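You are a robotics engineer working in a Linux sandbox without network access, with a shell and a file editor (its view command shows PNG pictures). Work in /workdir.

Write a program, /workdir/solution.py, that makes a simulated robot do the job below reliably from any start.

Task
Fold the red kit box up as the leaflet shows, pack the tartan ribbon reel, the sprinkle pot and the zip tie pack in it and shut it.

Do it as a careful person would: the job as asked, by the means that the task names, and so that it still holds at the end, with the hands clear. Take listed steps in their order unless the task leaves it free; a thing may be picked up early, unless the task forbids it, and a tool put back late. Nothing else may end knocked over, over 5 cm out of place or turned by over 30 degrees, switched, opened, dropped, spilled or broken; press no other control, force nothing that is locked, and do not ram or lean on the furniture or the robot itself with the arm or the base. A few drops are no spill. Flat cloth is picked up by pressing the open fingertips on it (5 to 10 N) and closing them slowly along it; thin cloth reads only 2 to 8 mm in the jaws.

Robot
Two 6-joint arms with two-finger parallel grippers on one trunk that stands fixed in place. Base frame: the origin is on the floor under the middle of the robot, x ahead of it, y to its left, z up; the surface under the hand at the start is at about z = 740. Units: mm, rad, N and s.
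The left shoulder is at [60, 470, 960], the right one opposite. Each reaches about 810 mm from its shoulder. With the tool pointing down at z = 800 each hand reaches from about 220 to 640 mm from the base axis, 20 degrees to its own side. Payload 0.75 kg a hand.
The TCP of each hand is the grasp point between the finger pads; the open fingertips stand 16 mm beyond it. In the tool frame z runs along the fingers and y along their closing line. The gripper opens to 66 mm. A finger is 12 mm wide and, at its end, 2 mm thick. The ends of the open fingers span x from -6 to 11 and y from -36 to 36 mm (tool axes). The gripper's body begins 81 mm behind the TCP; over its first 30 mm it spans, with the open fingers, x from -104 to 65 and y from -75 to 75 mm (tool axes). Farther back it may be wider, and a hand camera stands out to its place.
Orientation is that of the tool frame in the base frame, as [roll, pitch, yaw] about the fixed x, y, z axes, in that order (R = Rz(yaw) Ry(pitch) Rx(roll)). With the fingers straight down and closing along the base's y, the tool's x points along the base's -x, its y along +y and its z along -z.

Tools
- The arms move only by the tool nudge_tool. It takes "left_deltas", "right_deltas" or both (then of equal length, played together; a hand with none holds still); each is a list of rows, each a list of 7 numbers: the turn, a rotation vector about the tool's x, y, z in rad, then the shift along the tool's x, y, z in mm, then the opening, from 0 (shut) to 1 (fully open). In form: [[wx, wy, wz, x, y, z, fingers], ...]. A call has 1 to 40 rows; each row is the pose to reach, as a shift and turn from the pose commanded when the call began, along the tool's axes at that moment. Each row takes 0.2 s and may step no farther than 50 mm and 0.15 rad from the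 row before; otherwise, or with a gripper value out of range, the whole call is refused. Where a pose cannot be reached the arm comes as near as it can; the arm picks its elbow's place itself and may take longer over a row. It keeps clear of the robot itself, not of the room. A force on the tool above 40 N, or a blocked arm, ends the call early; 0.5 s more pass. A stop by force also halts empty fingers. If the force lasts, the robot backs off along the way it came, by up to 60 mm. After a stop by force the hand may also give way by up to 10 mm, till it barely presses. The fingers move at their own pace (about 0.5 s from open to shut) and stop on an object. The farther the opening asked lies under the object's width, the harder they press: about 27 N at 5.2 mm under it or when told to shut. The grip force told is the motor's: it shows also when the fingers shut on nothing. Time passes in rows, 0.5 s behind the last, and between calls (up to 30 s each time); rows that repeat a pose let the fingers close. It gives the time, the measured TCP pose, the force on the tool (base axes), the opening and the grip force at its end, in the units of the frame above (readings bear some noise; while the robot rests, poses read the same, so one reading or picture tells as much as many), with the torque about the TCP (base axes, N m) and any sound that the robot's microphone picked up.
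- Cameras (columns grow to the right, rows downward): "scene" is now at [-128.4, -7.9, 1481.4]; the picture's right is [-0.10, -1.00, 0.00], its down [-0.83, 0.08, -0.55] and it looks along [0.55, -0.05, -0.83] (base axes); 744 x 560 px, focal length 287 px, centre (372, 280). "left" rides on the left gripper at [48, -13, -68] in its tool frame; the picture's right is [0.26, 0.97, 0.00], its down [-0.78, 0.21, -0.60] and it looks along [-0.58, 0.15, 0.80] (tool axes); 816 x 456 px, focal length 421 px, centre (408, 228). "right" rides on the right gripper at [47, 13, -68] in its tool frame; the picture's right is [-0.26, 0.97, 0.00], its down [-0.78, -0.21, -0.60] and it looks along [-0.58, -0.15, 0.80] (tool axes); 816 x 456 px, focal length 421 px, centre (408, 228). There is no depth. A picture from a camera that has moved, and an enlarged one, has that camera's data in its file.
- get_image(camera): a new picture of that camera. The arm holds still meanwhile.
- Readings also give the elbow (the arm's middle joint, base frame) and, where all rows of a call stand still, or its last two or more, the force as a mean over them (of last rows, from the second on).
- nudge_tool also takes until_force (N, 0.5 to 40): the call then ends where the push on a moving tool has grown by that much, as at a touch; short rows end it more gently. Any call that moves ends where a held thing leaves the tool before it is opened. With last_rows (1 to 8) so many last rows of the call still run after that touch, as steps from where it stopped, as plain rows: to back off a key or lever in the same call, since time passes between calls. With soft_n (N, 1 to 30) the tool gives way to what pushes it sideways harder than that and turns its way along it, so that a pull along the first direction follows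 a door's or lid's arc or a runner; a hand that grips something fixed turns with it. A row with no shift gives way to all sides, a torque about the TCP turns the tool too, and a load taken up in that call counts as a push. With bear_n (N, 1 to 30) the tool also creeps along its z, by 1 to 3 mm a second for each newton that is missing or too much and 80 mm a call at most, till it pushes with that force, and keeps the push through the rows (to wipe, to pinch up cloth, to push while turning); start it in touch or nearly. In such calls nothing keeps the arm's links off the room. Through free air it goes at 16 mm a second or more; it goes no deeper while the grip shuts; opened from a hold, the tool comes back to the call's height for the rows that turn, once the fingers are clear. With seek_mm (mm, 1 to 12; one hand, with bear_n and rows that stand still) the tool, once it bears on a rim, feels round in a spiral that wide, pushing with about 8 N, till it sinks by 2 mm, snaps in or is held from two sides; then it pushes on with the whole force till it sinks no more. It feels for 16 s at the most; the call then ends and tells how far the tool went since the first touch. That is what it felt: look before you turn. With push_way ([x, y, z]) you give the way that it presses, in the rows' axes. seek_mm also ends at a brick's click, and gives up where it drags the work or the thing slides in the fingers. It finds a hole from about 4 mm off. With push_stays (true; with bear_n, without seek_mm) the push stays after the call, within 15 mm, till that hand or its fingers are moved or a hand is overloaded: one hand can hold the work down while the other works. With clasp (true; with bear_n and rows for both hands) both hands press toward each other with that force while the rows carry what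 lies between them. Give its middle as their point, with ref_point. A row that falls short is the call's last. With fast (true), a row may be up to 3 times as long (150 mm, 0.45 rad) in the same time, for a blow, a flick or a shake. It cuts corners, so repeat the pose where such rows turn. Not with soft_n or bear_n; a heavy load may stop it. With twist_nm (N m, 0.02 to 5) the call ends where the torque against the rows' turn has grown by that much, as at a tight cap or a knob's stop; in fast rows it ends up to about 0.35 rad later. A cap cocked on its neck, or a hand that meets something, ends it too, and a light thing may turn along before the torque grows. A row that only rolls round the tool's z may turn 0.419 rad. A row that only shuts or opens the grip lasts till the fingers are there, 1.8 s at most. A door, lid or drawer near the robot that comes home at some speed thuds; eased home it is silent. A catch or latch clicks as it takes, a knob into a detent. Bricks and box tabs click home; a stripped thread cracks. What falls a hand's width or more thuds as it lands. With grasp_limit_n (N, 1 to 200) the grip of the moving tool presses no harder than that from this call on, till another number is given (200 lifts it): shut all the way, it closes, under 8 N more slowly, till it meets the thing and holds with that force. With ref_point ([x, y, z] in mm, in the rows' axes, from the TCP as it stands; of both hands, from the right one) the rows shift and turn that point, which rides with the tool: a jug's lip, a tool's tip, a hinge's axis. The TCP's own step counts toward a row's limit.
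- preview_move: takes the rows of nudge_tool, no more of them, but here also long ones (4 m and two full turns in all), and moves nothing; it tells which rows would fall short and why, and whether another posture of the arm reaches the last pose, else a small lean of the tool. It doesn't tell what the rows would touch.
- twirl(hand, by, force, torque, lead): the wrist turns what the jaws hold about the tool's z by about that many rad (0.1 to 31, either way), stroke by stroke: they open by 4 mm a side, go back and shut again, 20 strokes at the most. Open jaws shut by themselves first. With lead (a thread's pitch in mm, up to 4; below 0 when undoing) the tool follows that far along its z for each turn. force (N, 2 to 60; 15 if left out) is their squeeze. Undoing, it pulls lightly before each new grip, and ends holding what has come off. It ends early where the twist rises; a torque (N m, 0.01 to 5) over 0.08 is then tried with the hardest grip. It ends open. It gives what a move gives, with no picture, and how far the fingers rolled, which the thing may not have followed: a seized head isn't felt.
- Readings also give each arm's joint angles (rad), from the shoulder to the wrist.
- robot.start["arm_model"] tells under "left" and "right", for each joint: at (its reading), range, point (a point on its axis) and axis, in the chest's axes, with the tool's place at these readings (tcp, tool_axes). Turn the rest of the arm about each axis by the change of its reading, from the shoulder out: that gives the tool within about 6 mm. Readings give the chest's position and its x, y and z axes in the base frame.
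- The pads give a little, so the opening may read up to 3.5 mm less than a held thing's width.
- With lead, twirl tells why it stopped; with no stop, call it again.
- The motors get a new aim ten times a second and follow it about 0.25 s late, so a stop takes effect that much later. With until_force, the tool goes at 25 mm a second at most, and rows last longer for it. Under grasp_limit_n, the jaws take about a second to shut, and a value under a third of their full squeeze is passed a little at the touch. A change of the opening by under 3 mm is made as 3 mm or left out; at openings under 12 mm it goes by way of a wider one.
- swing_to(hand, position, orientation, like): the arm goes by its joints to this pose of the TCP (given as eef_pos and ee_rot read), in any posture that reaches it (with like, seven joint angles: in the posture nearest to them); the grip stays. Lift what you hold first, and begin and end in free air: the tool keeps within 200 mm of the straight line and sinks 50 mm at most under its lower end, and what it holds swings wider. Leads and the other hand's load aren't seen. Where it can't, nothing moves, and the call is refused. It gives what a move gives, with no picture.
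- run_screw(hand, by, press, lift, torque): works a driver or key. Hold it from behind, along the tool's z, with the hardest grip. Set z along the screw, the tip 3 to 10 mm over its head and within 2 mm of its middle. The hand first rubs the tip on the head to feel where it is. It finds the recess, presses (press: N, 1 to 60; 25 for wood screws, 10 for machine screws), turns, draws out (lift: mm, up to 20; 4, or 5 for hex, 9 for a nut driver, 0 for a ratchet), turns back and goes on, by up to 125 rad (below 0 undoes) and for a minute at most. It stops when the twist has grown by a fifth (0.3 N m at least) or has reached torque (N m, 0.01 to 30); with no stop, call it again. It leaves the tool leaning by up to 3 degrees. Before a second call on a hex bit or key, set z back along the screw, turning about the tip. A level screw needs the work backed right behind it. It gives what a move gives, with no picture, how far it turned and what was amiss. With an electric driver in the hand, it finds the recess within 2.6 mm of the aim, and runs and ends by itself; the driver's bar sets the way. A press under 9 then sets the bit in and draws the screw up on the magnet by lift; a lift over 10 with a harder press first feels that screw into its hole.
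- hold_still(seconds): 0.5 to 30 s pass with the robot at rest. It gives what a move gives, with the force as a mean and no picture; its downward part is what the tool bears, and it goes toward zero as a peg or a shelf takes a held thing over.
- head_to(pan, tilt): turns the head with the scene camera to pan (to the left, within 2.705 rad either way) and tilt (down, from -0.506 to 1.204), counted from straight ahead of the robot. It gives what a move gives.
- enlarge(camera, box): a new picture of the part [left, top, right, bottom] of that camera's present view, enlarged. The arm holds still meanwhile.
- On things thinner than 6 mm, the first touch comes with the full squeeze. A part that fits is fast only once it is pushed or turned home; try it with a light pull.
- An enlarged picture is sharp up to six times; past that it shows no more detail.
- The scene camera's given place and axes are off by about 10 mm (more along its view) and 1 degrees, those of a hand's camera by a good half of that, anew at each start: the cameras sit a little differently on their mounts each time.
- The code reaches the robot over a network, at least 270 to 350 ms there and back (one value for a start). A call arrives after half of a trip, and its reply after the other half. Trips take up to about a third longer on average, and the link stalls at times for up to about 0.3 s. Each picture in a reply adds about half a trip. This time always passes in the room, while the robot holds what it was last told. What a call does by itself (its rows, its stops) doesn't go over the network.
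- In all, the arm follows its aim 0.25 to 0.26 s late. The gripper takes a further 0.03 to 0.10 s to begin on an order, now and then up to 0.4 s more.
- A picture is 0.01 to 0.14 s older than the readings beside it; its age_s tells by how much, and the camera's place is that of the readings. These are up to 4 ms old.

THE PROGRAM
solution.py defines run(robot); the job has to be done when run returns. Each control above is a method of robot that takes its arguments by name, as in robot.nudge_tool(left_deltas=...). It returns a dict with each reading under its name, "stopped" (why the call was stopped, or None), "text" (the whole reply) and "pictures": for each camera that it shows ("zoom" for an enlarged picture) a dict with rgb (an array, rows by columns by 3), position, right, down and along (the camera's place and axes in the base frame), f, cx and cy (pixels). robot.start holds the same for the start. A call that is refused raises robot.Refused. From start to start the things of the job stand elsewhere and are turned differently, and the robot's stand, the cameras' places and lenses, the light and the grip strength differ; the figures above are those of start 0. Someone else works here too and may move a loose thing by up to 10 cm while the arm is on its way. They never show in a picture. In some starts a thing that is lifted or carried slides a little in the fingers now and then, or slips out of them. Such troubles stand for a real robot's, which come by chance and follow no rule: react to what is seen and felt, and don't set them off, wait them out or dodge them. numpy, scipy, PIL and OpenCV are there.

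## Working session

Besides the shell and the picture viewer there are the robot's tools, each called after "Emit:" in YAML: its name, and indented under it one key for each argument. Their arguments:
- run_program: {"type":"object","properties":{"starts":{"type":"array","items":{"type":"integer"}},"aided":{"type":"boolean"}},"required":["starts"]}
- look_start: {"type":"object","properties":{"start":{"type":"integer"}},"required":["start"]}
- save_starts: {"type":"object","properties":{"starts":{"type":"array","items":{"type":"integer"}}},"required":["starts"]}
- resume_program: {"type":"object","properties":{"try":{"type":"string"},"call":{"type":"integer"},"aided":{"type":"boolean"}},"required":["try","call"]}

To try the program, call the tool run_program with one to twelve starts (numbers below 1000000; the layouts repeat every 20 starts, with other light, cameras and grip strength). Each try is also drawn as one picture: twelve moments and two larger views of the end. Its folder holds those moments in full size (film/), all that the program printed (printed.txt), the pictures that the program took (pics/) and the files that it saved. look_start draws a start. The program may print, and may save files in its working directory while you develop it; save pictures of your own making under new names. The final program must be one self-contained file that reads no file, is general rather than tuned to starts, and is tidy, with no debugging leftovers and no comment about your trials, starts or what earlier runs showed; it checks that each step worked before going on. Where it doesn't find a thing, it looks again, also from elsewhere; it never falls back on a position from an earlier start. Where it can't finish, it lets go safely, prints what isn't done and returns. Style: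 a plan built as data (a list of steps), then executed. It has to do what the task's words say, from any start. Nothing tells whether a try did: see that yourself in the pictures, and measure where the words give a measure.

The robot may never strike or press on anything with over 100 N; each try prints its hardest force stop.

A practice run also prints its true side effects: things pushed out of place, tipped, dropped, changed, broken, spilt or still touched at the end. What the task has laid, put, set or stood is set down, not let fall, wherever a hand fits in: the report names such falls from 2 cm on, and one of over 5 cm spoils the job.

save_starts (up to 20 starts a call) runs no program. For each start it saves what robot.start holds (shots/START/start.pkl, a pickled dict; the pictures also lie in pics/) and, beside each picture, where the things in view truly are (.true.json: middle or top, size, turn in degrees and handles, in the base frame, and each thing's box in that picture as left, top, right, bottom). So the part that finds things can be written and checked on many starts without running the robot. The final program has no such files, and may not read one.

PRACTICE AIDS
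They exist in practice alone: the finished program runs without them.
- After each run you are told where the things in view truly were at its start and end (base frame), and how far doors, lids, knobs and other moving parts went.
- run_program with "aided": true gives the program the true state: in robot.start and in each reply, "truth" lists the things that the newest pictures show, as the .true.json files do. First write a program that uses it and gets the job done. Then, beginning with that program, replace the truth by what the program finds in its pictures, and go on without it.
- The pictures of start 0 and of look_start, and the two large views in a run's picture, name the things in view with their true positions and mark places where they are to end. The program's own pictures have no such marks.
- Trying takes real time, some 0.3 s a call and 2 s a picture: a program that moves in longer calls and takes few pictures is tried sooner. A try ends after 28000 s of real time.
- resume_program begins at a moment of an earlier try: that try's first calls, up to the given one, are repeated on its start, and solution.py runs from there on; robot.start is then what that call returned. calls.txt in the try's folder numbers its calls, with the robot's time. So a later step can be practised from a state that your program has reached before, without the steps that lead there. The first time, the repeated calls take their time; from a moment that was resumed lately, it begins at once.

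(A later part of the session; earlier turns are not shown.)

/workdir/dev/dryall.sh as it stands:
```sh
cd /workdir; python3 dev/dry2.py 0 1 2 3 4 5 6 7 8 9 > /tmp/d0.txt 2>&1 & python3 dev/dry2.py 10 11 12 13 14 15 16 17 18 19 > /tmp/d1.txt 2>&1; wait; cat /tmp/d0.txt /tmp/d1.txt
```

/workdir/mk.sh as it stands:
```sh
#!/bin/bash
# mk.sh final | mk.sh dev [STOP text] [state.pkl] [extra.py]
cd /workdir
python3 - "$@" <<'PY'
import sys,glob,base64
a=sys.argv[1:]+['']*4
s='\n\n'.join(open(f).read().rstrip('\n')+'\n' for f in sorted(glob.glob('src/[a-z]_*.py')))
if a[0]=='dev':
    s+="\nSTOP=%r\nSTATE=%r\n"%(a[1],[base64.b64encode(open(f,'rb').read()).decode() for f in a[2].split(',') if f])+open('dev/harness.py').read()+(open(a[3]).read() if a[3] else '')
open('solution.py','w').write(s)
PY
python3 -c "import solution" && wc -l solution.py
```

```bash
cd /workdir && cat src/i_walls.py
```

```text
# ---------------------------------------------------------------------------- sides and ears
# A flat panel offers nothing to grip. One finger's inner face is pressed against its edge
# and lifts it by friction; the crease keeps enough of that bend for the tip to get under.

OVERBEND = {'side': (164, 168), 'ear': (147, 156), 'wing': (166, 172), 'flap': (105, 125)}


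def overbend(job, name):
    """How far to bend a crease so that it springs back to its angle; farther with each try."""
    first, most = OVERBEND[name.split()[-1]]
    return min(first + 5 * job.attempt, most)


def scooper(u, lean, flip, tilt=4.5):
    """Makes keys for the finger whose inner face pushes an edge that points along u."""
    R = frame(-u * tan(tilt) - cross(UP, u) * tan(lean) - UP, flip * u)

    def make(p, push=NOTHING, step=6, gap=62, rest=0):
        touch = (low_corner(R), flip * gap / 2, TIP_Z)
        return key(R, (p[0], p[1], max(p[2], -1)), touch, gap, push, step, rest)
    return make


def arc(u, angle):
    return cos(angle) * u + sin(angle) * UP


def crack_keys(make, hinge, u, length, force):
    """Lifts a flat panel by the friction at its edge."""
    edge = hinge + length * u - 2.5 * UP
    keys = [make(edge + 7 * u + 32 * UP), make(edge + 7 * u, -3 * UP, 5, rest=1),
            make(edge, -force / 2 * u - 3 * UP, 2), make(edge, -force * u - 2 * UP, 2)]
    for a, step in ((75 / length, 0.5), (300 / length, 2.3),
                    *product((7, 13, 19, 25, 32), [length / 22])):
        out, normal = arc(u, a), arc(u, a + 90)
        push = min(1, a / 13) * 230 / length * normal - force * (1 - a / 120) * out
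        keys.append(make(hinge + length * out - 2.3 * normal, push, step))
    return keys


def behind(F, edge, u, depth, tilt=4.5):
    """Where a fingertip bears a panel (pose F, lying along u when flat), and its way to push."""
    out, normal = F[:3, :3] @ u, F[:3, 2]
    if out @ u < sin(tilt + 1):
        return apply(F, edge) - depth * out, normal
    return apply(F, edge) - depth * arc(u, 89 - tilt), arc(u, 184.5 - tilt)


def side_strokes(side, y, later, lean, flip, now=0, top=164, force=18):
    """The strokes that crack a side's crease, leave its edge, bend it over, press, come back.

    On the side next to the robot the hand leans over with the card as it presses.
    """
    u, name = SIGN[side] * X, f'{side} side'
    make, edge = scooper(u, SIGN[side] * lean, flip), 146.6 * u + later * Y

    def at(a):
        return behind(place(name, {name: a}), edge, u, 11)

    def pushing(a, push, tilt=0):
        point, way = at(a)
        tilted = scooper(u, SIGN[side] * lean, flip, 4.5 + tilt * (side == 'right'))
        return tilted(point, push * way, 5, 62 - a / 6)

    crack = crack_keys(make, 96.4 * u + y * Y + CARD / 2 * UP, u, 50.2, force)
    leave = [crack[-1]._replace(push=crack[-1].push / 4), crack[0]._replace(step=8)]
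    if now < 25:
        over = [make(edge + 7 * u + 30 * UP), make(edge + 7 * u - UP, -2 * UP, 5, rest=1),
                make(edge - UP, -8 * u - UP, 3)]
    else:
        over = [make(at(now)[0] + 10 * u + z * UP, gap=44) for z in (36, 0)]
    over += [pushing(*stage) for stage in (
        (20, 9), (30, 8), (45, 7), (60, 6), (75, 6), (90, 6), (105, 7), (120, 8), (135, 8, 2),
        (146, 5, 6)) if stage[0] > now]
    press = [pushing(*stage)._replace(rest=2) for stage in (
        (155, 5, 10), (top, 8, 12), (top, 13, 14.5), (top, 18, 17), (top, 23, 19.5))]
    back = [make(point, step=10, gap=40) for point in
            (at(125)[0], at(100)[0], at(78)[0], 116 * u + later * Y + 66 * UP)]
    return crack, leave, over, press, back


def fold_side(job, side):
    name, ys = f'{side} side', (-80, -40, 0, 40, 80)
    now, top = job.angles[name], overbend(job, name)
    ways = {(hand, tag): side_strokes(side, *tag, now, top)
            for hand, y, on, lean, flip in product(SIGN, ys, (0, 45, 90), (0, 4, 8), (1, -1))
            for tag in [(y, np.clip(y + on * SIGN[hand], -85, 85), lean * SIGN[hand], flip)]}

    def work(B):
        room = Room(job, B, family(name), 2)
        for (hand, tag), (crack, leave, over, press, back) in ways.items():
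            alone = room.rate(Choice((tag[2] / 3) ** 2 + abs(tag[1] - tag[0]) / 60, hand,
                                     [press[0], press[-1], *back], tag))
            if alone:
                yield alone._replace(keys=(crack + leave) * int(now <= 3) + over)

    spots = list(product(SIGN[side] * np.array((-45, -15, 15)), (-120, *ys), [21]))
    planner = with_holder(job, work, family(name), SIGN, spots,
                          lambda tag, spot: askew(tag[0] - spot[1]), least=2)
    work, hold = arrange(job, (384 + 14 * SIGN[side], -90), planner, {name: 90})
    hold_down(job, hold)
    for force in (18, 20, 22, 24) * int(now <= 3):
        crack, leave = side_strokes(side, *work.tag, force=force)[:2]
        reach(job, work.hand, crack)
        stroke(job, work.hand, crack[1:], braced=True)
        borne = job.reading(work.hand, 'grasp_force') > 0.8
        stroke(job, work.hand, leave, braced=True)
        job.look()
        if borne:
            break
    over, press, back = ways[work.hand, work.tag][2:]
    reach(job, work.hand, over)
    stroke(job, work.hand, over[1:], braced=True)
    let_go(job, hold.hand)
    go(job, hold.hand, ASIDE[hold.hand], hold.keys[0].gap)
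    for k in press:
        if norm(job.reading(work.hand, 'wrist_force')) > 33:
            job.wait(20)
            continue
        stroke(job, work.hand, [k])
        if k is not press[0] and shortfall(job, work.hand)[2] > -3:
            break
    job.wait(12)
    stroke(job, work.hand, back)
    job.angles.update(zip(family(name), (90, -30, -30)))


def ear_keys(side, end, back, leans, yaws, flip, now, top):
    """Pushes an ear round, low down, while the tool leans back toward a bearing and turns along.

    leans and yaws give the tool's first and last.
    """
    s, e = SIGN[side], 1 if end == 'back' else -1

    def way(a):
        return np.array([-s * sin(a), e * cos(a), 0])

    def at(a, z, step=7, rest=0):
        yaw = np.interp(a, (10, 120), yaws)
        toward = -tan(np.interp(a, (-40, 80), leans)) * np.array([cos(back), sin(back), 0])
        lag, normal = max(a, 0) - yaw, way(max(a, 0) + 90)
        clear = 0.14 + (0.38 if flip * s * e * lag > 0 else 0.23) * abs(sin(lag))
        R = frame(toward + normal * max(0, clear - toward @ normal) - UP, -flip * way(yaw + 90))
        point = (s * 96.4, e * 98.3, z + 12) + 42 * way(a) - 3 * way(a + 90)
        return key(R, point, tip(58, flip), 58, step=step, rest=rest)

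    keys = [at(now - 20, 56), at(now - 20, 5)]
    keys += [at(a, np.interp(a, (50, top), (5, -3))) for a in np.linspace(now, top, 10)]
    return keys + [at(top, -4, rest=20), at(120, -6), at(95, -8), at(66, -8), at(66, 56, 12)]


def fold_ear(job, side, end):
    name, s, e = f'{side} {end} ear', SIGN[side], 1 if end == 'back' else -1

    def work(B):
        for hand, yaws, leans, flip in product(
                SIGN, product((0, 20), (60, 75, 88)),
                ((0, 0), (20, 20), (8, 27), (14, 35), (18, 41), (35, 35)), (1, -1)):
            keys = ear_keys(side, end, bearing(B, hand, (96 * s, 98 * e)), leans, yaws, flip,
                            job.angles[name], overbend(job, name))
            cost = abs(yaws[1] - 75) / 30 + (leans[1] / 25) ** 2 + (leans[0] != leans[1]) / 2
            yield Choice(cost, hand, keys, None)

    levers = {(x, y): np.hypot(x - 96 * s, y - 98 * e)
              for x, y in product((-50, 0, 50), (-130, -55, 0, 55))}
    spots = [(*spot, max(7, lever / 10 - 12)) for spot, lever in levers.items() if lever > 110]
    planner = with_holder(job, work, (name, f'{side} side'), SIGN, spots)
    work, hold = arrange(job, (370, -90), planner, ease=3)
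    hold_down(job, hold)
    reach(job, work.hand, work.keys)
    stroke(job, work.hand, work.keys[1:])


# ---------------------------------------------------------------------------- the rolled front wall

FRONT = ROLL + ('right front ear', 'left front ear')
BASE_SPOTS = list(product((0, 20, 45), (30, 65), [15]))


def rolled(angles):
    return place('inner wall', dict(zip(ROLL, angles)))


def front_strokes(x, lean, flip, tilts, force=11):
    """The strokes that come up to the inner wall's edge, pry it up and push the front panels over.

    The tool's tilt falls from the first of tilts to the second while prying, so that the elbow
    does the lifting; the shoulder of a stretched arm is too weak for it.
    """
    end, make = 210.5 if 35 < abs(x) < 71 else 207.5, scooper(-Y, lean, flip, tilts[0])

    def at(angles, depth, push, step):
        tilt = np.interp(sum(angles), (0, 44, 96), tilts)
        point, way = behind(rolled(angles), (x, -end, 0), -Y, depth + end - 207.5, tilt)
        return scooper(-Y, lean, flip, tilt)(point, push * way + min(push, 1.5) * UP, step)

    come = [make((x, -end - 9, 40)), make((x, -end - 9, -1), -3 * UP, 6, rest=1),
            make((x, -end, -1), force * (0.9 * Y - 0.25 * UP), 2)]
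    pry = [at(angles, depth, force, 3) for angles, depth in (
        ((2, 1, 1), 1), ((4, 4, 3), 1), ((7, 7, 5), 2), ((12, 11, 7), 3), ((22, 14, 8), 4))]
    over = [at(*stage) for stage in (
        ((40, 24, 10), 8, 5, 7), ((56, 30, 10), 12, 4, 7), ((68, 36, 10), 14, 4, 7),
        ((45, 26, 6), 14, 0, 12), ((26, 20, 2), 14, 0, 12), ((12, 14, 0), 14, 0, 12))]
    return come, pry, over + [make((x, -end - 12, 50), step=12)]


def scoop_front(job, tag):
    """Between the keys of the prying, the force on the jaws tells how hard the finger bears."""
    (come, pry, over), force = front_strokes(*tag), 11
    reach(job, 'left', come)
    stroke(job, 'left', come[1:], braced=True)
    for n in range(len(pry)):
        borne = 2 * job.reading('left', 'grasp_force')
        force = force + np.clip(0.7 * (12 - borne), -3, 3 - n) if borne > 4 else 5
        k, lag = front_strokes(*tag, force)[1][n], max(0, shortfall(job, 'left')[2])
        stroke(job, 'left', [k._replace(T=shifted(k.T, lag * UP))], braced=True)
    stroke(job, 'left', over, braced=True)


def front_is_up(job):
    return job.angles['front wall'] + job.angles['wall top'] > 20


def raise_front(job):
    work = [Choice((lean / 4) ** 2 + (x / 60) ** 2 + tilts[2] / 30, 'left',
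                   sum(front_strokes(x, lean, flip, tilts), []), (x, lean, flip, tilts))
            for x, lean, flip, tilts in product((-20, 0, 20, 53), (0, 4, 8), (1, -1),
                                                ((22, 14, 22), (30, 20, 36)))]
    planner = with_holder(job, work, FRONT, ['right'], [(x, y, 19) for x, y, _ in BASE_SPOTS],
                          lambda tag, spot: askew(tag[0] - spot[0]))
    work, hold = arrange(job, (350, -90), planner)
    hold_down(job, hold)
    for _ in range(3):
        scoop_front(job, work.tag)
        job.look({'front wall': (0, 45), 'wall top': (0, 24)})
        if front_is_up(job):
            break


def jaws(outer, inner, tilt, flip, push=NOTHING, step=5):
    """The key with the fingertips at two points and the tool tilted about the line between."""
    y = unit(np.subtract(inner, outer))
    R = turn(y, tilt) @ frame(y * y[2] - UP, flip * y)
    return key(R, np.add(outer, inner) / 2, tip(), norm(np.subtract(inner, outer)), push, step)


def tuck_keys(x, tilt, flip, sprung):
    """One finger stands the front wall up; the other rolls the inner wall over and down.

    It first presses close behind the wall top, so that this crease is bent before the next,
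    and at last it rises a little, so that the tabs don't jam on the base. The final two keys
    pinch the walls together and drag the tabs down into their slots.
    """
    def astride(inner, lean, gap, push=NOTHING, step=6):
        return jaws(inner - gap * arc(Y, lean), inner, tilt, flip, push, step)

    stages = [((25, 30, 0), 30, 38, 30, 2), ((45, 38, 0), 32, 45, 54, 2),
              ((65, 42, 2), 36, 45, 54, 2), ((83, 46, 4), 36, 45, 54, 2),
              ((89, 56, 8), 26, 38, 38, 4), ((89, 72, 10), 17, 30, 29, 8),
              ((89, 90, 14), 14, 22, 24, 12), ((89, 90, 28), 24, 14, 31, 7),
              ((89, 88, 44), 32, 5, 34, 6)]
    if sprung:
        keys = [astride(np.array([x, -122, 112]), 40, 52)]
        stages[:5] = ((50, 55, 30), 24, 40, 52, 0), ((70, 55, 30), 24, 40, 50, 2), (
            (87, 56, 24), 22, 38, 42, 3)
    else:
        keys = [astride(np.array([x, *p]), 24, 0.5, step=9) for p in ((-205, 80), (-200, 34))]
    for angles, down, lean, gap, force in stages:
        F = rolled(angles)
        push = force * unit(F[:3, 2] - UP) + 3 * Y * (force > 4)
        keys.append(astride(apply(F, (x, -159.5 - down, 0)), lean, gap, push))
    for outer, inner, force in (((-105, 24), (-68, 22), 4), ((-105, 10), (-68, 8), 1),
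                                ((-105, 6), (-80, 5.5), 0), ((-106, 6), (-91, 7), 0),
                                ((-103, 1), (-93, 1), 17)):
        keys.append(jaws((x, *outer), (x, *inner), tilt, flip, -force * UP, 4))
    return keys[:-1] + [keys[-2]._replace(gap=0, rest=5), keys[-1]._replace(gap=0, step=2, rest=2)]


def roll_is_down(job):
    return job.clicks > 1 and job.angles['front wall'] > 82 and job.angles['wall top'] > 60


def roll_down(job, keys):
    """Rolls the inner wall down and works its tabs into their slots, pinching hard and lightly."""
    reach(job, 'left', keys)
    stroke(job, 'left', keys[1:-3])
    low = keys[-1]._replace(push=-10 * UP, rest=8)
    for squeeze, part in ((200, keys[-3:]), (6, [low]), (200, [low]), (5, [low]), (2, [low])) * 3:
        stroke(job, 'left', part, grasp_limit_n=squeeze)
        if job.clicks > 1:
            break
    home, wide = job.reading('left', 'opening') < 13, low._replace(gap=60, push=NOTHING, rest=4)
    stroke(job, 'left', [wide])
    stroke(job, 'left', [lifted(wide, 75)], grasp_limit_n=200)
    if not home:
        job.angles.update(zip(ROLL, (50, 50, 60)))
        raise Stuck('the inner wall does not come home')
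    job.angles.update(zip(ROLL, (90, 82, 98)))
    job.look()


def press_home(job, hold):
    """Presses the wall top level, and harder if the tabs have not yet clicked."""
    work = [Choice((lean / 10) ** 2 + (x / 40) ** 2, 'left',
                   press_keys(leaning(lean, -90, flip), (x, -96.5), 30, 14, 54), None)
            for x, lean, flip in product((0, 30), (0, 12, 24), (1, -1))]
    work = best_pair(Room(job, job.box, FRONT).rank(work), [hold])[1]
    if work is None:
        raise Stuck('the hand finds no posture for pressing the tabs')
    reach(job, 'left', work.keys)
    stroke(job, 'left', work.keys[1:2])
    for force in (15, 20, 25):
        stroke(job, 'left', [work.keys[2]._replace(push=-force * UP, rest=3)])
        if job.clicks > 1:
            break
    let_go(job, 'left')


def tuck_front(job):
    sprung = job.angles['front wall'] > 44
    work = [Choice((x / 20) ** 2 + (tilt / 12) ** 2, 'left', tuck_keys(x, tilt, flip, sprung), x)
            for x, tilt, flip in product((0, 20), (0, 12, -12, 22, -22), (1, -1))]
    work, hold = arrange(job, (360, -90), with_holder(job, work, FRONT, ['right'], BASE_SPOTS))
    hold_down(job, hold)
    roll_down(job, work.keys)
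    press_home(job, hold)
```

```bash
cd /workdir && cat dev/dry2.py
```

```text
import sys
exec(open('/workdir/dev/ld.py').read()); exec(open('src/z_run.py').read())
class Fake:
    class Refused(Exception): pass
    def __init__(s,start): s.start=start; s.cmd={h:read_pose(start,h) for h in SIGN}; s.t=0; s.calls=0; s.rows=0
    def reply(s):
        r={'t':s.t,'text':'','stopped':None}; s.calls+=1
        for h,T in s.cmd.items():
            q=ik(h,T); r.update({h+'_eef_pos':T[:3,3],h+'_ee_rot':Rotation.from_matrix(T[:3,:3]).as_euler('xyz'),h+'_joint angles':np.insert(q,2,0),h+'_grasp_force':2,h+'_wrist_force':np.zeros(3),h+'_opening':GAP[0]})
        return r
    def nudge_tool(s,**k):
        for h in SIGN:
            if h+'_deltas' in k:
                R=np.array(k[h+'_deltas']); s.cmd[h]=s.cmd[h]@twist(R[-1,:6]); n=len(R)
        s.t+=n*.2+1; return s.reply()
    def hold_still(s,seconds): s.t+=seconds; return s.reply()
    def swing_to(s,hand,position,orientation,like): s.cmd[hand]=pose(Rotation.from_euler('xyz',orientation).as_matrix(),position); return s.reply()
GAP=[20]
CUR=[None]
EXP={'side':94,'ear':85,'wing':94}
def look(self,guesses={},*r):
    t=CUR[0]; A=self.angles; self.robot.looks=getattr(self.robot,'looks',0)+1
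    if guesses:
        n=list(guesses)[0]
        if 'raise the front' in t: A.update(zip(ROLL,(30,9,1)))
        elif 'tuck' in t: self.clicks+=2
        elif 'lift the lid' in t: A['lid']=5
        elif 'raise the back' in t: A.update(zip(BACK,(31,20,0)))
        elif n=='flap': A[n]=54
        elif 'shut' in t: pass
        else: A[n]=EXP[n.split()[-1]]
    return set(NAMES)
Job.look=look
import traceback
def back_off(job):
    if os.environ.get('WHY'): traceback.print_exc()
    if job.attempt>=int(os.environ.get('TRIES',0)): raise KeyError
    CUR[0]='shut'
_pr=print
def print(*a,**k):
    _pr(*a,**k)
    if os.environ.get('WHY') and str(a[0]).startswith('After'): traceback.print_exc()
def settle(*a,**k): pass
def shortfall(*a): return np.zeros(3)
xyh=lambda B:'%.0f,%.0f,%.0f'%(B[0,3],B[1,3],heading(B)%360)
OUT=[]
_arr=arrange
def arrange(job,*a,**k):
    t=time.process_time(); r=_arr(job,*a,**k); OUT.append('%s%.0f'%(r[0].hand[0],sum(c.cost for c in r))+('[%.0fs]'%(time.process_time()-t) if time.process_time()-t>5 else '')); return r
_sl=slide
def slide(job,goal,ch):
    g=[Room(job,B).box_gap(job.angles) for B in [job.box]+line(job.box,goal,10,.03)]
    OUT.append('->'+xyh(goal)+('' if len(ch)>1 else ch[0].hand[0].upper())+('{%.0f %.0f %.0f}'%(g[0],min(g),g[-1]) if min(g)<5 else '')); _sl(job,goal,ch)
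_att=attempt
def attempt(job,step):
    CUR[0]=step.text; OUT.append(' '+ab(step.text.replace('fold the ','').replace('the ',''))+':')
    if job.attempt>int(os.environ.get('TRIES',0)): raise KeyError
    return _att(job,step)
def spot_items(job,names,near,view=None,span=0):
    for n in names:
        t=job.truth[n]
        note_item(job,n,job.items[n] if n in job.items else ITEMS[n].block._replace(pose=on_table(*t['centre'][:2],0 if is_round(n) else t['yaw'])@SUPPORTED))
    return list(names)
def aim_at_item(job,name,k): return k
def in_hand(job,name): return True
def truth_items(job,start_no):
    T=json.load(open(glob.glob(f'shots/{start_no}/**/*scene*.true.json',recursive=True)[0])); T=T if isinstance(T,list) else T.get('things',T)
    return {t['name']:t for t in T}
def setup(s):
    st=pickle.load(open(f'shots/{s}/start.pkl','rb')); robot=Fake(st); job=Job(robot); d=truth_items(job,s); b=d['red kit box']
    job.box=on_table(*b['centre'][:2],b['yaw']); job.calibrated=True; job.overview=lambda:job.scene; v=job.scene
    f=v.refine(inv(job.box)@v.camera,FLAT,LOOSE,0,(14,8,4,3,2)); job.scene.camera=job.box@f.camera; job.truth=d; CUR.append(d); survey(job)
    for h in SIGN: job.swing(h,PARKED[h])
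    return job,robot,b
if __name__=='__main__':
  for s in map(int,sys.argv[1:]):
    job,robot,b=setup(s)
    OUT.clear(); t=time.process_time()
    try: u=execute(job,make_plan(job))
    except KeyError: u='FAIL'
    print(s,xyh(on_table(*b['centre'][:2],b['yaw'])),''.join(OUT),'| t %.0f calls %d looks %d cpu %.0f'%(robot.t,robot.calls,robot.looks,time.process_time()-t),u or '',flush=True)
```

```bash
cd /workdir && sed -i "s/^GAP=\[20\]/GAP=[8]/" dev/dry2.py && TRIES=2 bash dev/dryall.sh 2>&1 | sed -E 's/^([0-9]+) .*(rfw:.*)$/\1 \2/' | cut -c1-230
```

```text
0 rfw:l1 tiwi:l2 llot:r2 rbw:r3 rw:r2 lw:r5 f:r2 ptrr:->335,-70,180Rl3 psp:l1 pztp:l4 sl:r3 | t 810 calls 210 looks 58 cpu 15 
1 rfw:->350,-198,180Rl3 tiwi:->360,-102,180Rl5 llot:->380,-90,180Rr2 rbw:r3 rw:r2 lw:r5 f:r2 ptrr:->335,-70,180Rl3 psp:l1 pztp:l5 sl:r3 | t 858 calls 228 looks 65 cpu 21 
2 rfw:l1 tiwi:l2 llot:r2 rbw:r3 rw:r2 lw:r5 f:r2 ptrr:->335,-70,180Rl3 psp:l1 pztp:l4 sl:r3 | t 829 calls 213 looks 58 cpu 21 
3 rfw:l4 tiwi:->360,-90,180Rl2 llot:r1 rbw:r3 rw:r1 lw:r4 f:r1 ptrr:l7 psp:l3 pztp:l6 sl:r3 | t 835 calls 219 looks 61 cpu 20 
Trying to fold the right side: the hands find no postures for it.
Trying to fold the right side: the hands find no postures for it.
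4 rfw:->350,-150,180Rl5 tiwi:->360,-90,180Rl2 llot:r1 rbw:r3 rw:r1 lw:r4 f:r1 ptrr:l4 psp:l3 pztp:l7 sl:r3 | t 855 calls 227 looks 67 cpu 65 
5 rfw:->350,-138,180Rl2 tiwi:->360,-90,180Rl2 llot:r1 rbw:r3 rw:r1 lw:r4 f:r1 ptrr:l7 psp:l3 pztp:l6 sl:r3 | t 848 calls 220 looks 63 cpu 28 
6 rfw:l3 tiwi:->360,-90,180Rl2 llot:r1 rbw:r3 rw:r1 lw:r4 f:r1 ptrr:l7 psp:l3 pztp:l6 sl:r3 | t 807 calls 208 looks 59 cpu 19 
7 rfw:->350,-102,180Rl1 tiwi:l2 llot:->380,-90,180Rr2 rbw:r3 rw:r2 lw:r5 f:r2 ptrr:->335,-70,180Rl4 psp:l1 pztp:l5 sl:r3 | t 835 calls 215 looks 60 cpu 18 
8 rfw:->350,-258,180l8 tiwi:->315,-138,180Rl6 llot:->380,-138,180Rr5 rbw:r5 rw:r5 lw:r7 f:r5 ptrr:->305,-130,180Rl5 psp:l3 pztp:l6 sl:r4 | t 835 calls 224 looks 63 cpu 30 
9 rfw:->350,-114,180Rl4 tiwi:l4 llot:->380,-90,180Rr2 rbw:r3 rw:r2 lw:r5 f:r2 ptrr:->335,-70,180Rl3 psp:l1 pztp:l5 sl:r3 | t 904 calls 235 looks 66 cpu 28 
10 rfw:l1 tiwi:l2 llot:r2 rbw:r3 rw:r2 lw:r5 f:r2 ptrr:->335,-70,180Rl3 psp:l1 pztp:l5 sl:r3 | t 781 calls 203 looks 56 cpu 13 
11 rfw:->350,-138,180Rl3 tiwi:->360,-90,180Rl2 llot:r1 rbw:r3 rw:r1 lw:r4 f:r1 ptrr:l7 psp:l3 pztp:l6 sl:r3 | t 837 calls 216 looks 61 cpu 19 
12 rfw:->350,-222,180l4 tiwi:->330,-126,180Rl5 llot:->380,-114,180Rr3 rbw:r4 rw:r3 lw:r6 f:r4 ptrr:->320,-106,180Rl4 psp:l3 pztp:l6 sl:r4 | t 848 calls 223 looks 63 cpu 27 
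13 rfw:->350,-102,180Rl4 tiwi:l2 llot:->380,-90,180Rr2 rbw:r3 rw:r2 lw:r5 f:r2 ptrr:->335,-70,180Rl3 psp:l1 pztp:l5 sl:r3 | t 845 calls 223 looks 62 cpu 16 
14 rfw:->350,-102,180Rl2 tiwi:l2 llot:->380,-90,180Rr2 rbw:r3 rw:r2 lw:r5 f:r2 ptrr:->335,-70,180Rl3 psp:l1 pztp:l5 sl:r3 | t 829 calls 217 looks 60 cpu 16 
15 rfw:->350,-126,180Rl3 tiwi:->360,-90,180Rl2 llot:r1 rbw:r3 rw:r1 lw:r4 f:r1 ptrr:l7 psp:l3 pztp:l6 sl:r3 | t 835 calls 215 looks 61 cpu 19 
16 rfw:l1 tiwi:l2 llot:r2 rbw:r3 rw:r2 lw:r5 f:r2 ptrr:->335,-70,180Rl3 psp:l1 pztp:l4 sl:r3 | t 809 calls 211 looks 58 cpu 16 
17 rfw:->350,-138,180Rl3 tiwi:->360,-90,180Rl2 llot:r1 rbw:r3 rw:r1 lw:r4 f:r1 ptrr:l4 psp:l3 pztp:l6 sl:r3 | t 872 calls 230 looks 65 cpu 40 
18 rfw:l1 tiwi:l3 llot:r2 rbw:r4 rw:r2 lw:r5 f:r3 ptrr:->335,-70,180Rl3 psp:l1 pztp:l5 sl:r3 | t 812 calls 210 looks 59 cpu 21 
19 rfw:->350,-234,180Rl5 tiwi:->315,-138,180Rl6 llot:->365,-126,180Rr4 rbw:r4 rw:r4 lw:r6 f:r4 ptrr:->305,-130,180Rl5 psp:l3 pztp:l6 sl:r4 | t 847 calls 230 looks 65 cpu 30 
```

```bash
cd /workdir && ./mk.sh dev && mkdir -p dev/keep/src_102 && cp src/*.py dev/keep/src_102/ && cat dev/lg.sh
```

```text
2393 solution.py
#!/bin/bash
# lg.sh RUN [from-text] : compact log (no plain looks)
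f=$(ls -d /workdir/runs/$1*)/log.txt
awk -v p="$2" 'p==""||index($0,p){on=1} on' $f | grep -v -E '^  look [0-9]+ [-0-9. ]+(err [-0-9. ]+)?$' | sed -E 's/ err [-0-9.]+ [-0-9.]+ [-0-9.]+ / /; s/ cpu [0-9.]+$//' | cut -c1-${3:-170}
```

Emit:
run_program:
  starts: [120,121,122,123,124,125,126,127,128,129]
  aided: true

```text
start 120: the program ran to its end; ended at 871 s after 329 calls; force stops 0; side effects: none; picture: runs/102_start120/film.png
truly, at the start (base frame, mm): red kit box middle [321.0, -69.0, 741.0], turned 160.0 degrees; tartan ribbon reel middle [605.0, 260.0, 756.0], turned 91.0 degrees; red kit box inside top [321.0, -70.0, 743.0], turned 160.0 degrees; sprinkle pot middle [520.0, 258.0, 757.0], turned 91.0 degrees; zip tie pack middle [435.0, 256.0, 754.0], turned 91.0 degrees; red kit box right side middle [206.0, -28.0, 741.0], turned to 0.0 degrees (shut 90.0, open 0.0); red kit box front wall middle [364.0, 51.0, 741.0], turned to -0.0 degrees (shut 90.0, open 0.0); red kit box right front ear middle [249.0, 92.0, 741.0], turned to -0.0 degrees (shut 90.0, open 0.0); red kit box wall top middle [374.0, 78.0, 741.0], turned to -0.0 degrees (shut 90.0, open 0.0); red kit box back wall middle [279.0, -189.0, 741.0], turned to -0.0 degrees (shut 90.0, open 0.0); red kit box left side middle [436.0, -110.0, 741.0], turned to 0.0 degrees (shut 90.0, open 0.0); red kit box inner wall middle [383.0, 105.0, 741.0], turned to 0.0 degrees (shut 90.0, open 0.0); red kit box left front ear middle [479.0, 11.0, 741.0], turned to -0.0 degrees (shut 90.0, open 0.0); towel middle [430.0, 433.0, 761.0], its own corners [[564.0, 448.0, 742.0], [491.0, 495.0, 741.0], [295.0, 369.0, 763.0], [420.0, 448.0, 783.0]], 21% lying open; red kit box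 left back ear middle [394.0, -229.0, 741.0], turned to 0.0 degrees (shut 90.0, open 0.0); trims tray middle [515.0, 258.0, 746.0], turned 91.0 degrees
truly, at the end (base frame, mm): red kit box middle [379.0, -68.0, 742.0], turned 179.0 degrees; tartan ribbon reel middle [605.0, 260.0, 756.0], turned 91.0 degrees; red kit box inside top [379.0, -70.0, 743.0], turned 179.0 degrees; sprinkle pot middle [520.0, 258.0, 757.0], turned 91.0 degrees; zip tie pack middle [435.0, 256.0, 754.0], turned 91.0 degrees; towel middle [430.0, 433.0, 761.0], its own corners [[564.0, 448.0, 742.0], [491.0, 495.0, 741.0], [295.0, 369.0, 763.0], [420.0, 448.0, 783.0]], 21% lying open; red kit box lid flap middle [375.0, -435.0, 742.0], turned to 0.0 degrees (shut 90.0, open 0.0); red t-shirt middle [475.0, -703.0, 772.0], its own corners (two of the hem, then the upper outer ends) [[470.0, -624.0, 741.0], [478.0, -696.0, 741.0], [376.0, -752.0, 741.0], [552.0, -648.0, 741.0]], the middle of its top edge [452.0, -787.0, 745.0], 21% lying open; red kit box lid middle [377.0, -317.0, 741.0], turned to -0.0 degrees (shut 90.0, open 0.0); red kit box right lid wing middle [264.0, -320.0, 742.0], turned to 0.0 degrees (shut 90.0, open 0.0); trims tray middle [515.0, 258.0, 746.0], turned 91.0 degrees; red kit box left lid wing middle [489.0, -322.0, 742.0], turned to 0.0 degrees (shut 90.0, open 0.0)
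truly, parts that move: red kit box right side turns from 90 (shut) to 0 (open) degrees: 0 at the start, 0 to 154.4 on the way, 90 at the end; red kit box front wall turns from 90 (shut) to 0 (open) degrees: -0 at the start, -0 to 89.7 on the way, 89.5 at the end; red kit box right front ear turns from 90 (shut) to 0 (open) degrees: -0 at the start, -52.5 to 145.5 on the way, 89.6 at the end; red kit box wall top turns from 90 (shut) to 0 (open) degrees: -0 at the start, -0.3 to 97.7 on the way, 85.6 at the end; red kit box back wall turns from 90 (shut) to 0 (open) degrees: -0 at the start, -0.1 to 0.5 on the way, 0 at the end; red kit box left side turns from 90 (shut) to 0 (open) degrees: 0 at the start, 0 to 162.6 on the way, 90.7 at the end; red kit box inner wall turns from 90 (shut) to 0 (open) degrees: 0 at the start, -1.2 to 101.1 on the way, 93.6 at the end; red kit box left front ear turns from 90 (shut) to 0 (open) degrees: -0 at the start, -78.8 to 105.2 on the way, 89.6 at the end
NOT DONE lift the lid off the table

start 121: the program ran to its end; ended at 905 s after 354 calls; force stops 0; side effects: none; picture: runs/102_start121/film.png
truly, at the start (base frame, mm): red kit box middle [410.0, -230.0, 741.0], turned 165.0 degrees; tartan ribbon reel middle [326.0, 133.0, 756.0], turned -88.0 degrees; red kit box inside top [410.0, -232.0, 743.0], turned 165.0 degrees; sprinkle pot middle [411.0, 136.0, 757.0], turned -88.0 degrees; zip tie pack middle [496.0, 139.0, 754.0], turned -88.0 degrees; trims tray middle [416.0, 136.0, 746.0], turned -88.0 degrees; red kit box right side middle [292.0, -199.0, 741.0], turned to 0.0 degrees (shut 90.0, open 0.0); towel middle [480.0, 333.0, 761.0], its own corners [[614.0, 347.0, 742.0], [541.0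, 395.0, 741.0], [345.0, 269.0, 763.0], [471.0, 348.0, 783.0]], 21% lying open; red kit box front wall middle [442.0, -107.0, 741.0], turned to -0.0 degrees (shut 90.0, open 0.0); red kit box right front ear middle [324.0, -76.0, 741.0], turned to -0.0 degrees (shut 90.0, open 0.0); red kit box wall top middle [449.0, -79.0, 741.0], turned to -0.0 degrees (shut 90.0, open 0.0); red kit box inner wall middle [456.0, -51.0, 741.0], turned to 0.0 degrees (shut 90.0, open 0.0); red kit box back wall middle [378.0, -353.0, 741.0], turned to -0.0 degrees (shut 90.0, open 0.0); red kit box right back ear middle [260.0, -322.0, 741.0], turned to 0.0 degrees (shut 90.0, open 0.0); red kit box left side middle [528.0, -261.0, 741.0], turned to 0.0 degrees (shut 90.0, open 0.0); red kit box left front ear middle [560.0, -137.0, 741.0], turned to -0.0 degrees (shut 90.0, open 0.0)
truly, at the end (base frame, mm): red kit box middle [370.0, -80.0, 742.0], turned 180.0 degrees; tartan ribbon reel middle [326.0, 133.0, 756.0], turned -88.0 degrees; red kit box inside top [370.0, -82.0, 743.0], turned 180.0 degrees; sprinkle pot middle [411.0, 136.0, 757.0], turned -88.0 degrees; zip tie pack middle [496.0, 139.0, 754.0], turned -88.0 degrees; red kit box lid flap middle [367.0, -447.0, 742.0], turned to -0.0 degrees (shut 90.0, open 0.0); towel middle [480.0, 333.0, 761.0], its own corners [[614.0, 347.0, 742.0], [541.0, 395.0, 741.0], [345.0, 269.0, 763.0], [471.0, 348.0, 783.0]], 21% lying open; red kit box lid middle [368.0, -330.0, 742.0], turned to 0.0 degrees (shut 90.0, open 0.0); red kit box right lid wing middle [256.0, -332.0, 742.0], turned to 0.1 degrees (shut 90.0, open 0.0); red kit box left lid wing middle [480.0, -334.0, 742.0], turned to 0.1 degrees (shut 90.0, open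 0.0); red t-shirt middle [524.0, -803.0, 772.0], its own corners (two of the hem, then the upper outer ends) [[520.0, -724.0, 741.0], [528.0, -796.0, 741.0], [426.0, -852.0, 741.0], [601.0, -748.0, 741.0]], the middle of its top edge [501.0, -887.0, 745.0], 21% lying open; trims tray middle [416.0, 136.0, 746.0], turned -88.0 degrees; red kit box back wall middle [369.0, -208.0, 741.0], turned to -0.0 degrees (shut 90.0, open 0.0)
truly, parts that move: red kit box right side turns from 90 (shut) to 0 (open) degrees: 0 at the start, 0 to 156.7 on the way, 89.6 at the end; red kit box front wall turns from 90 (shut) to 0 (open) degrees: -0 at the start, -0 to 90 on the way, 89.5 at the end; red kit box right front ear turns from 90 (shut) to 0 (open) degrees: -0 at the start, -60.6 to 148.8 on the way, 89.6 at the end; red kit box wall top turns from 90 (shut) to 0 (open) degrees: -0 at the start, -0.2 to 90.2 on the way, 80.5 at the end; red kit box inner wall turns from 90 (shut) to 0 (open) degrees: 0 at the start, -1.6 to 110.5 on the way, 98.5 at the end; red kit box back wall turns from 90 (shut) to 0 (open) degrees: -0 at the start, -0.1 to 0.4 on the way, -0 at the end; red kit box right back ear turns from 90 (shut) to 0 (open) degrees: 0 at the start, -61 to 115.9 on the way, 85.6 at the end; red kit box left side turns from 90 (shut) to 0 (open) degrees: 0 at the start, 0 to 162.6 on the way, 91.5 at the end
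NOT DONE lift the lid off the table

start 122: the program ran to its end; ended at 1145 s after 395 calls; force stops 0; side effects: none; picture: runs/102_start122/film.png
truly, at the start (base frame, mm): red kit box middle [318.0, -115.0, 741.0], turned -163.0 degrees; tartan ribbon reel middle [550.0, 256.0, 756.0], turned 93.0 degrees; red kit box inside top [319.0, -117.0, 743.0], turned -163.0 degrees; sprinkle pot middle [465.0, 251.0, 757.0], turned 93.0 degrees; zip tie pack middle [380.0, 246.0, 754.0], turned 93.0 degrees; red kit box front wall middle [282.0, 7.0, 741.0], turned to -0.0 degrees (shut 90.0, open 0.0); red kit box right side middle [201.0, -150.0, 741.0], turned to 0.0 degrees (shut 90.0, open 0.0); red kit box wall top middle [274.0, 34.0, 741.0], turned to -0.0 degrees (shut 90.0, open 0.0); red kit box inner wall middle [266.0, 62.0, 741.0], turned to 0.0 degrees (shut 90.0, open 0.0); red kit box left side middle [435.0, -81.0, 741.0], turned to 0.0 degrees (shut 90.0, open 0.0); red kit box left front ear middle [399.0, 41.0, 741.0], turned to -0.0 degrees (shut 90.0, open 0.0); red kit box back wall middle [355.0, -237.0, 741.0], turned to -0.0 degrees (shut 90.0, open 0.0); red kit box right back ear middle [237.0, -272.0, 741.0], turned to 0.0 degrees (shut 90.0, open 0.0); trims tray middle [460.0, 251.0, 746.0], turned 93.0 degrees; red kit box left back ear middle [471.0, -202.0, 741.0], turned to 0.0 degrees (shut 90.0, open 0.0); towel middle [430.0, 433.0, 761.0], its own corners [[564.0, 447.0, 742.0], [491.0, 495.0, 741.0], [295.0, 369.0, 763.0], [421.0, 448.0, 783.0]], 21% lying open
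truly, at the end (base frame, mm): red kit box middle [334.0, -74.0, 741.0], turned -179.0 degrees; tartan ribbon reel middle [364.0, -108.0, 755.0], turned -5.0 degrees; zip tie pack middle [292.0, -74.0, 753.0], turned 91.0 degrees; towel middle [430.0, 433.0, 761.0], its own corners [[564.0, 447.0, 742.0], [491.0, 495.0, 741.0], [295.0, 369.0, 763.0], [421.0, 448.0, 783.0]], 21% lying open; red t-shirt middle [474.0, -703.0, 772.0], its own corners (two of the hem, then the upper outer ends) [[470.0, -624.0, 741.0], [478.0, -696.0, 741.0], [376.0, -752.0, 741.0], [551.0, -648.0, 741.0]], the middle of its top edge [451.0, -787.0, 745.0], 21% lying open; trims tray middle [460.0, 251.0, 746.0], turned 93.0 degrees
truly, parts that move: red kit box front wall turns from 90 (shut) to 0 (open) degrees: -0 at the start, -0.1 to 90 on the way, 89.4 at the end; red kit box right side turns from 90 (shut) to 0 (open) degrees: 0 at the start, 0 to 155.8 on the way, 90.2 at the end; red kit box wall top turns from 90 (shut) to 0 (open) degrees: -0 at the start, -0.1 to 98 on the way, 88.7 at the end; red kit box inner wall turns from 90 (shut) to 0 (open) degrees: 0 at the start, -1.6 to 108.7 on the way, 90.6 at the end; red kit box left side turns from 90 (shut) to 0 (open) degrees: 0 at the start, 0 to 161.8 on the way, 90.4 at the end; red kit box left front ear turns from 90 (shut) to 0 (open) degrees: -0 at the start, -76.7 to 139.4 on the way, 89.6 at the end; red kit box back wall turns from 90 (shut) to 0 (open) degrees: -0 at the start, -0 to 90.5 on the way, 87.6 at the end; red kit box right back ear turns from 90 (shut) to 0 (open) degrees: 0 at the start, -57.9 to 145.4 on the way, 89.5 at the end
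Trying to fold the right side: a hand met too much force.

start 123: the program ran to its end; ended at 1500 s after 562 calls; force stops 0; side effects: none; picture: runs/102_start123/film.png
truly, at the start (base frame, mm): red kit box middle [358.0, -177.0, 741.0], turned 163.0 degrees; tartan ribbon reel middle [312.0, 148.0, 756.0], turned -91.0 degrees; red kit box inside top [358.0, -179.0, 743.0], turned 163.0 degrees; sprinkle pot middle [397.0, 147.0, 757.0], turned -91.0 degrees; zip tie pack middle [482.0, 145.0, 754.0], turned -91.0 degrees; red kit box right side middle [242.0, -141.0, 741.0], turned to 0.0 degrees (shut 90.0, open 0.0); red kit box front wall middle [396.0, -56.0, 741.0], turned to -0.0 degrees (shut 90.0, open 0.0); trims tray middle [402.0, 147.0, 746.0], turned -91.0 degrees; red kit box right front ear middle [280.0, -20.0, 741.0], turned to -0.0 degrees (shut 90.0, open 0.0); red kit box wall top middle [405.0, -28.0, 741.0], turned to -0.0 degrees (shut 90.0, open 0.0); red kit box inner wall middle [413.0, -1.0, 741.0], turned to 0.0 degrees (shut 90.0, open 0.0); red kit box left side middle [475.0, -214.0, 741.0], turned to 0.0 degrees (shut 90.0, open 0.0); red kit box back wall middle [321.0, -299.0, 741.0], turned to -0.0 degrees (shut 90.0, open 0.0); red kit box left front ear middle [513.0, -92.0, 741.0], turned to -0.0 degrees (shut 90.0, open 0.0); red kit box right back ear middle [204.0, -263.0, 741.0], turned to 0.0 degrees (shut 90.0, open 0.0); red kit box left back ear middle [438.0, -335.0, 741.0], turned to 0.0 degrees (shut 90.0, open 0.0)
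truly, at the end (base frame, mm): red kit box middle [361.0, -84.0, 741.0], turned -179.0 degrees; tartan ribbon reel middle [393.0, -114.0, 755.0], turned -39.0 degrees; zip tie pack middle [319.0, -91.0, 753.0], turned -89.0 degrees; towel middle [480.0, 333.0, 761.0], its own corners [[614.0, 347.0, 742.0], [541.0, 395.0, 741.0], [345.0, 269.0, 763.0], [471.0, 348.0, 783.0]], 21% lying open; red t-shirt middle [524.0, -803.0, 772.0], its own corners (two of the hem, then the upper outer ends) [[520.0, -724.0, 741.0], [528.0, -796.0, 741.0], [426.0, -852.0, 741.0], [601.0, -748.0, 741.0]], the middle of its top edge [501.0, -887.0, 745.0], 21% lying open; trims tray middle [402.0, 147.0, 746.0], turned -91.0 degrees; red kit box back wall middle [363.0, -186.0, 767.0], turned to 87.7 degrees (shut 90.0, open 0.0)
truly, parts that move: red kit box right side turns from 90 (shut) to 0 (open) degrees: 0 at the start, 0 to 157.5 on the way, 90.3 at the end; red kit box front wall turns from 90 (shut) to 0 (open) degrees: -0 at the start, -0 to 90 on the way, 89.5 at the end; red kit box right front ear turns from 90 (shut) to 0 (open) degrees: -0 at the start, -63 to 135.7 on the way, 89.6 at the end; red kit box wall top turns from 90 (shut) to 0 (open) degrees: -0 at the start, -0.5 to 98 on the way, 87.3 at the end; red kit box inner wall turns from 90 (shut) to 0 (open) degrees: 0 at the start, -1 to 102.9 on the way, 91.9 at the end; red kit box left side turns from 90 (shut) to 0 (open) degrees: 0 at the start, 0 to 162.5 on the way, 91.5 at the end; red kit box back wall turns from 90 (shut) to 0 (open) degrees: -0 at the start, -0.2 to 90.5 on the way, 87.7 at the end; red kit box left front ear turns from 90 (shut) to 0 (open) degrees: -0 at the start, -78.8 to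 98 on the way, 89.6 at the end
Trying to fold the right side: a hand met too much force.
Trying to fold the left back ear: the hands find no postures for it.
Trying to fold the left front ear: the hands find no postures for it.

start 124: the program ran to its end; ended at 1007 s after 372 calls; force stops 5, the hardest at 53 N; side effects: none; picture: runs/102_start124/film.png
truly, at the start (base frame, mm): red kit box middle [290.0, -155.0, 741.0], turned 166.0 degrees; tartan ribbon reel middle [506.0, 190.0, 756.0], turned 96.0 degrees; red kit box inside top [290.0, -156.0, 743.0], turned 166.0 degrees; sprinkle pot middle [422.0, 181.0, 757.0], turned 96.0 degrees; zip tie pack middle [337.0, 171.0, 754.0], turned 96.0 degrees; trims tray middle [417.0, 180.0, 746.0], turned 96.0 degrees; towel middle [430.0, 383.0, 761.0], its own corners [[564.0, 397.0, 742.0], [491.0, 445.0, 741.0], [295.0, 319.0, 763.0], [421.0, 398.0, 783.0]], 21% lying open; red kit box front wall middle [322.0, -31.0, 741.0], turned to -0.0 degrees (shut 90.0, open 0.0); red kit box wall top middle [329.0, -3.0, 741.0], turned to -0.0 degrees (shut 90.0, open 0.0); red kit box right front ear middle [203.0, -1.0, 741.0], turned to -0.0 degrees (shut 90.0, open 0.0); red kit box inner wall middle [336.0, 24.0, 741.0], turned to 0.0 degrees (shut 90.0, open 0.0); red kit box left side middle [409.0, -185.0, 741.0], turned to 0.0 degrees (shut 90.0, open 0.0); red kit box left front ear middle [440.0, -61.0, 741.0], turned to -0.0 degrees (shut 90.0, open 0.0); red kit box back wall middle [259.0, -278.0, 741.0], turned to -0.0 degrees (shut 90.0, open 0.0); red kit box left back ear middle [377.0, -308.0, 741.0], turned to 0.0 degrees (shut 90.0, open 0.0); leaflet middle [622.0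, -226.0, 873.0], turned -83.0 degrees
truly, at the end (base frame, mm): red kit box middle [365.0, -99.0, 742.0], turned 179.0 degrees; tartan ribbon reel middle [506.0, 190.0, 756.0], turned 96.0 degrees; red kit box inside top [365.0, -100.0, 743.0], turned 179.0 degrees; sprinkle pot middle [422.0, 181.0, 757.0], turned 96.0 degrees; zip tie pack middle [337.0, 171.0, 754.0], turned 96.0 degrees; red kit box lid flap middle [357.0, -465.0, 742.0], turned to 0.0 degrees (shut 90.0, open 0.0); towel middle [430.0, 383.0, 761.0], its own corners [[564.0, 397.0, 742.0], [491.0, 445.0, 741.0], [295.0, 319.0, 763.0], [421.0, 398.0, 783.0]], 21% lying open; red t-shirt middle [474.0, -753.0, 772.0], its own corners (two of the hem, then the upper outer ends) [[470.0, -674.0, 741.0], [478.0, -746.0, 741.0], [376.0, -802.0, 741.0], [551.0, -698.0, 741.0]], the middle of its top edge [451.0, -837.0, 745.0], 21% lying open; red kit box lid middle [360.0, -348.0, 741.0], turned to -0.0 degrees (shut 90.0, open 0.0); red kit box right lid wing middle [248.0, -349.0, 742.0], turned to 0.0 degrees (shut 90.0, open 0.0); red kit box left lid wing middle [472.0, -354.0, 742.0], turned to 0.0 degrees (shut 90.0, open 0.0); trims tray middle [417.0, 180.0, 746.0], turned 96.0 degrees; red kit box back wall middle [363.0, -226.0, 742.0], turned to 0.0 degrees (shut 90.0, open 0.0); red kit box right back ear middle [295.0, -197.0, 767.0], turned to 87.4 degrees (shut 90.0, open 0.0); red kit box left back ear middle [431.0, -200.0, 766.0], turned to 85.7 degrees (shut 90.0, open 0.0)
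truly, parts that move: red kit box front wall turns from 90 (shut) to 0 (open) degrees: -0 at the start, -0 to 90.3 on the way, 89.5 at the end; red kit box wall top turns from 90 (shut) to 0 (open) degrees: -0 at the start, -0.1 to 97.1 on the way, 84.3 at the end; red kit box right front ear turns from 90 (shut) to 0 (open) degrees: -0 at the start, -46.8 to 148.8 on the way, 89.6 at the end; red kit box inner wall turns from 90 (shut) to 0 (open) degrees: 0 at the start, -1.6 to 103.7 on the way, 94.8 at the end; red kit box left side turns from 90 (shut) to 0 (open) degrees: 0 at the start, 0 to 162.2 on the way, 91.5 at the end; red kit box left front ear turns from 90 (shut) to 0 (open) degrees: -0 at the start, -78 to 103 on the way, 89.6 at the end; red kit box back wall turns from 90 (shut) to 0 (open) degrees: -0 at the start, -0 to 0.1 on the way, 0 at the end; red kit box left back ear turns from 90 (shut) to 0 (open) degrees: 0 at the start, -77.7 to 131.3 on the way, 85.7 at the end
Trying to fold the right side: a hand met too much force.
Trying to fold the left front ear: the hands find no postures for it.
Trying to tuck the inner wall in: a hand met too much force.
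Trying to tuck the inner wall in: a hand met too much force.
Trying to tuck the inner wall in: a hand met too much force.
Trying to tuck the inner wall in: a hand met too much force.
Trying to tuck the inner wall in: a hand met too much force.
NOT DONE tuck the inner wall in

start 125: the program ran to its end; ended at 1159 s after 416 calls; force stops 0; side effects: none; picture: runs/102_start125/film.png
truly, at the start (base frame, mm): red kit box middle [428.0, -118.0, 741.0], turned -174.0 degrees; tartan ribbon reel middle [328.0, 184.0, 756.0], turned -83.0 degrees; red kit box inside top [429.0, -120.0, 743.0], turned -174.0 degrees; sprinkle pot middle [412.0, 195.0, 757.0], turned -83.0 degrees; zip tie pack middle [497.0, 206.0, 754.0], turned -83.0 degrees; red kit box right side middle [307.0, -131.0, 741.0], turned to 0.0 degrees (shut 90.0, open 0.0); red kit box right back ear middle [320.0, -257.0, 741.0], turned to 0.0 degrees (shut 90.0, open 0.0); red kit box right front ear middle [294.0, -4.0, 741.0], turned to -0.0 degrees (shut 90.0, open 0.0); red kit box back wall middle [442.0, -245.0, 741.0], turned to -0.0 degrees (shut 90.0, open 0.0); red kit box front wall middle [415.0, 9.0, 741.0], turned to -0.0 degrees (shut 90.0, open 0.0); trims tray middle [417.0, 195.0, 746.0], turned -83.0 degrees; red kit box wall top middle [412.0, 37.0, 741.0], turned to -0.0 degrees (shut 90.0, open 0.0); red kit box inner wall middle [409.0, 66.0, 741.0], turned to 0.0 degrees (shut 90.0, open 0.0); red kit box left side middle [550.0, -105.0, 741.0], turned to 0.0 degrees (shut 90.0, open 0.0); red kit box left back ear middle [563.0, -231.0, 741.0], turned to 0.0 degrees (shut 90.0, open 0.0); red kit box right lid wing middle [343.0, -381.0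, 741.0], turned to 0.0 degrees (shut 90.0, open 0.0)
truly, at the end (base frame, mm): red kit box middle [360.0, -85.0, 741.0], turned -177.0 degrees; zip tie pack middle [319.0, -96.0, 753.0], turned -87.0 degrees; towel middle [530.0, 383.0, 761.0], its own corners [[664.0, 397.0, 742.0], [591.0, 445.0, 741.0], [395.0, 319.0, 763.0], [521.0, 398.0, 783.0]], 21% lying open; red t-shirt middle [574.0, -753.0, 772.0], its own corners (two of the hem, then the upper outer ends) [[570.0, -674.0, 741.0], [578.0, -746.0, 741.0], [476.0, -802.0, 741.0], [651.0, -698.0, 741.0]], the middle of its top edge [551.0, -837.0, 745.0], 21% lying open; trims tray middle [417.0, 195.0, 746.0], turned -83.0 degrees; red kit box back wall middle [366.0, -188.0, 767.0], turned to 87.7 degrees (shut 90.0, open 0.0); red kit box right back ear middle [298.0, -187.0, 767.0], turned to 89.5 degrees (shut 90.0, open 0.0)
truly, parts that move: red kit box right side turns from 90 (shut) to 0 (open) degrees: 0 at the start, 0 to 155.9 on the way, 90 at the end; red kit box right back ear turns from 90 (shut) to 0 (open) degrees: 0 at the start, -58.3 to 131.1 on the way, 89.5 at the end; red kit box right front ear turns from 90 (shut) to 0 (open) degrees: -0 at the start, -57.8 to 143.7 on the way, 89.6 at the end; red kit box back wall turns from 90 (shut) to 0 (open) degrees: -0 at the start, -0 to 90.5 on the way, 87.7 at the end; red kit box front wall turns from 90 (shut) to 0 (open) degrees: -0 at the start, -0 to 90.4 on the way, 89.4 at the end; red kit box wall top turns from 90 (shut) to 0 (open) degrees: -0 at the start, -0 to 97.7 on the way, 89.7 at the end; red kit box inner wall turns from 90 (shut) to 0 (open) degrees: 0 at the start, -1.6 to 108.1 on the way, 89.5 at the end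; red kit box left side turns from 90 (shut) to 0 (open) degrees: 0 at the start, 0 to 162.5 on the way, 90.3 at the end

start 126: the program ran to its end; ended at 846 s after 320 calls; force stops 0; side effects: none; picture: runs/102_start126/film.png
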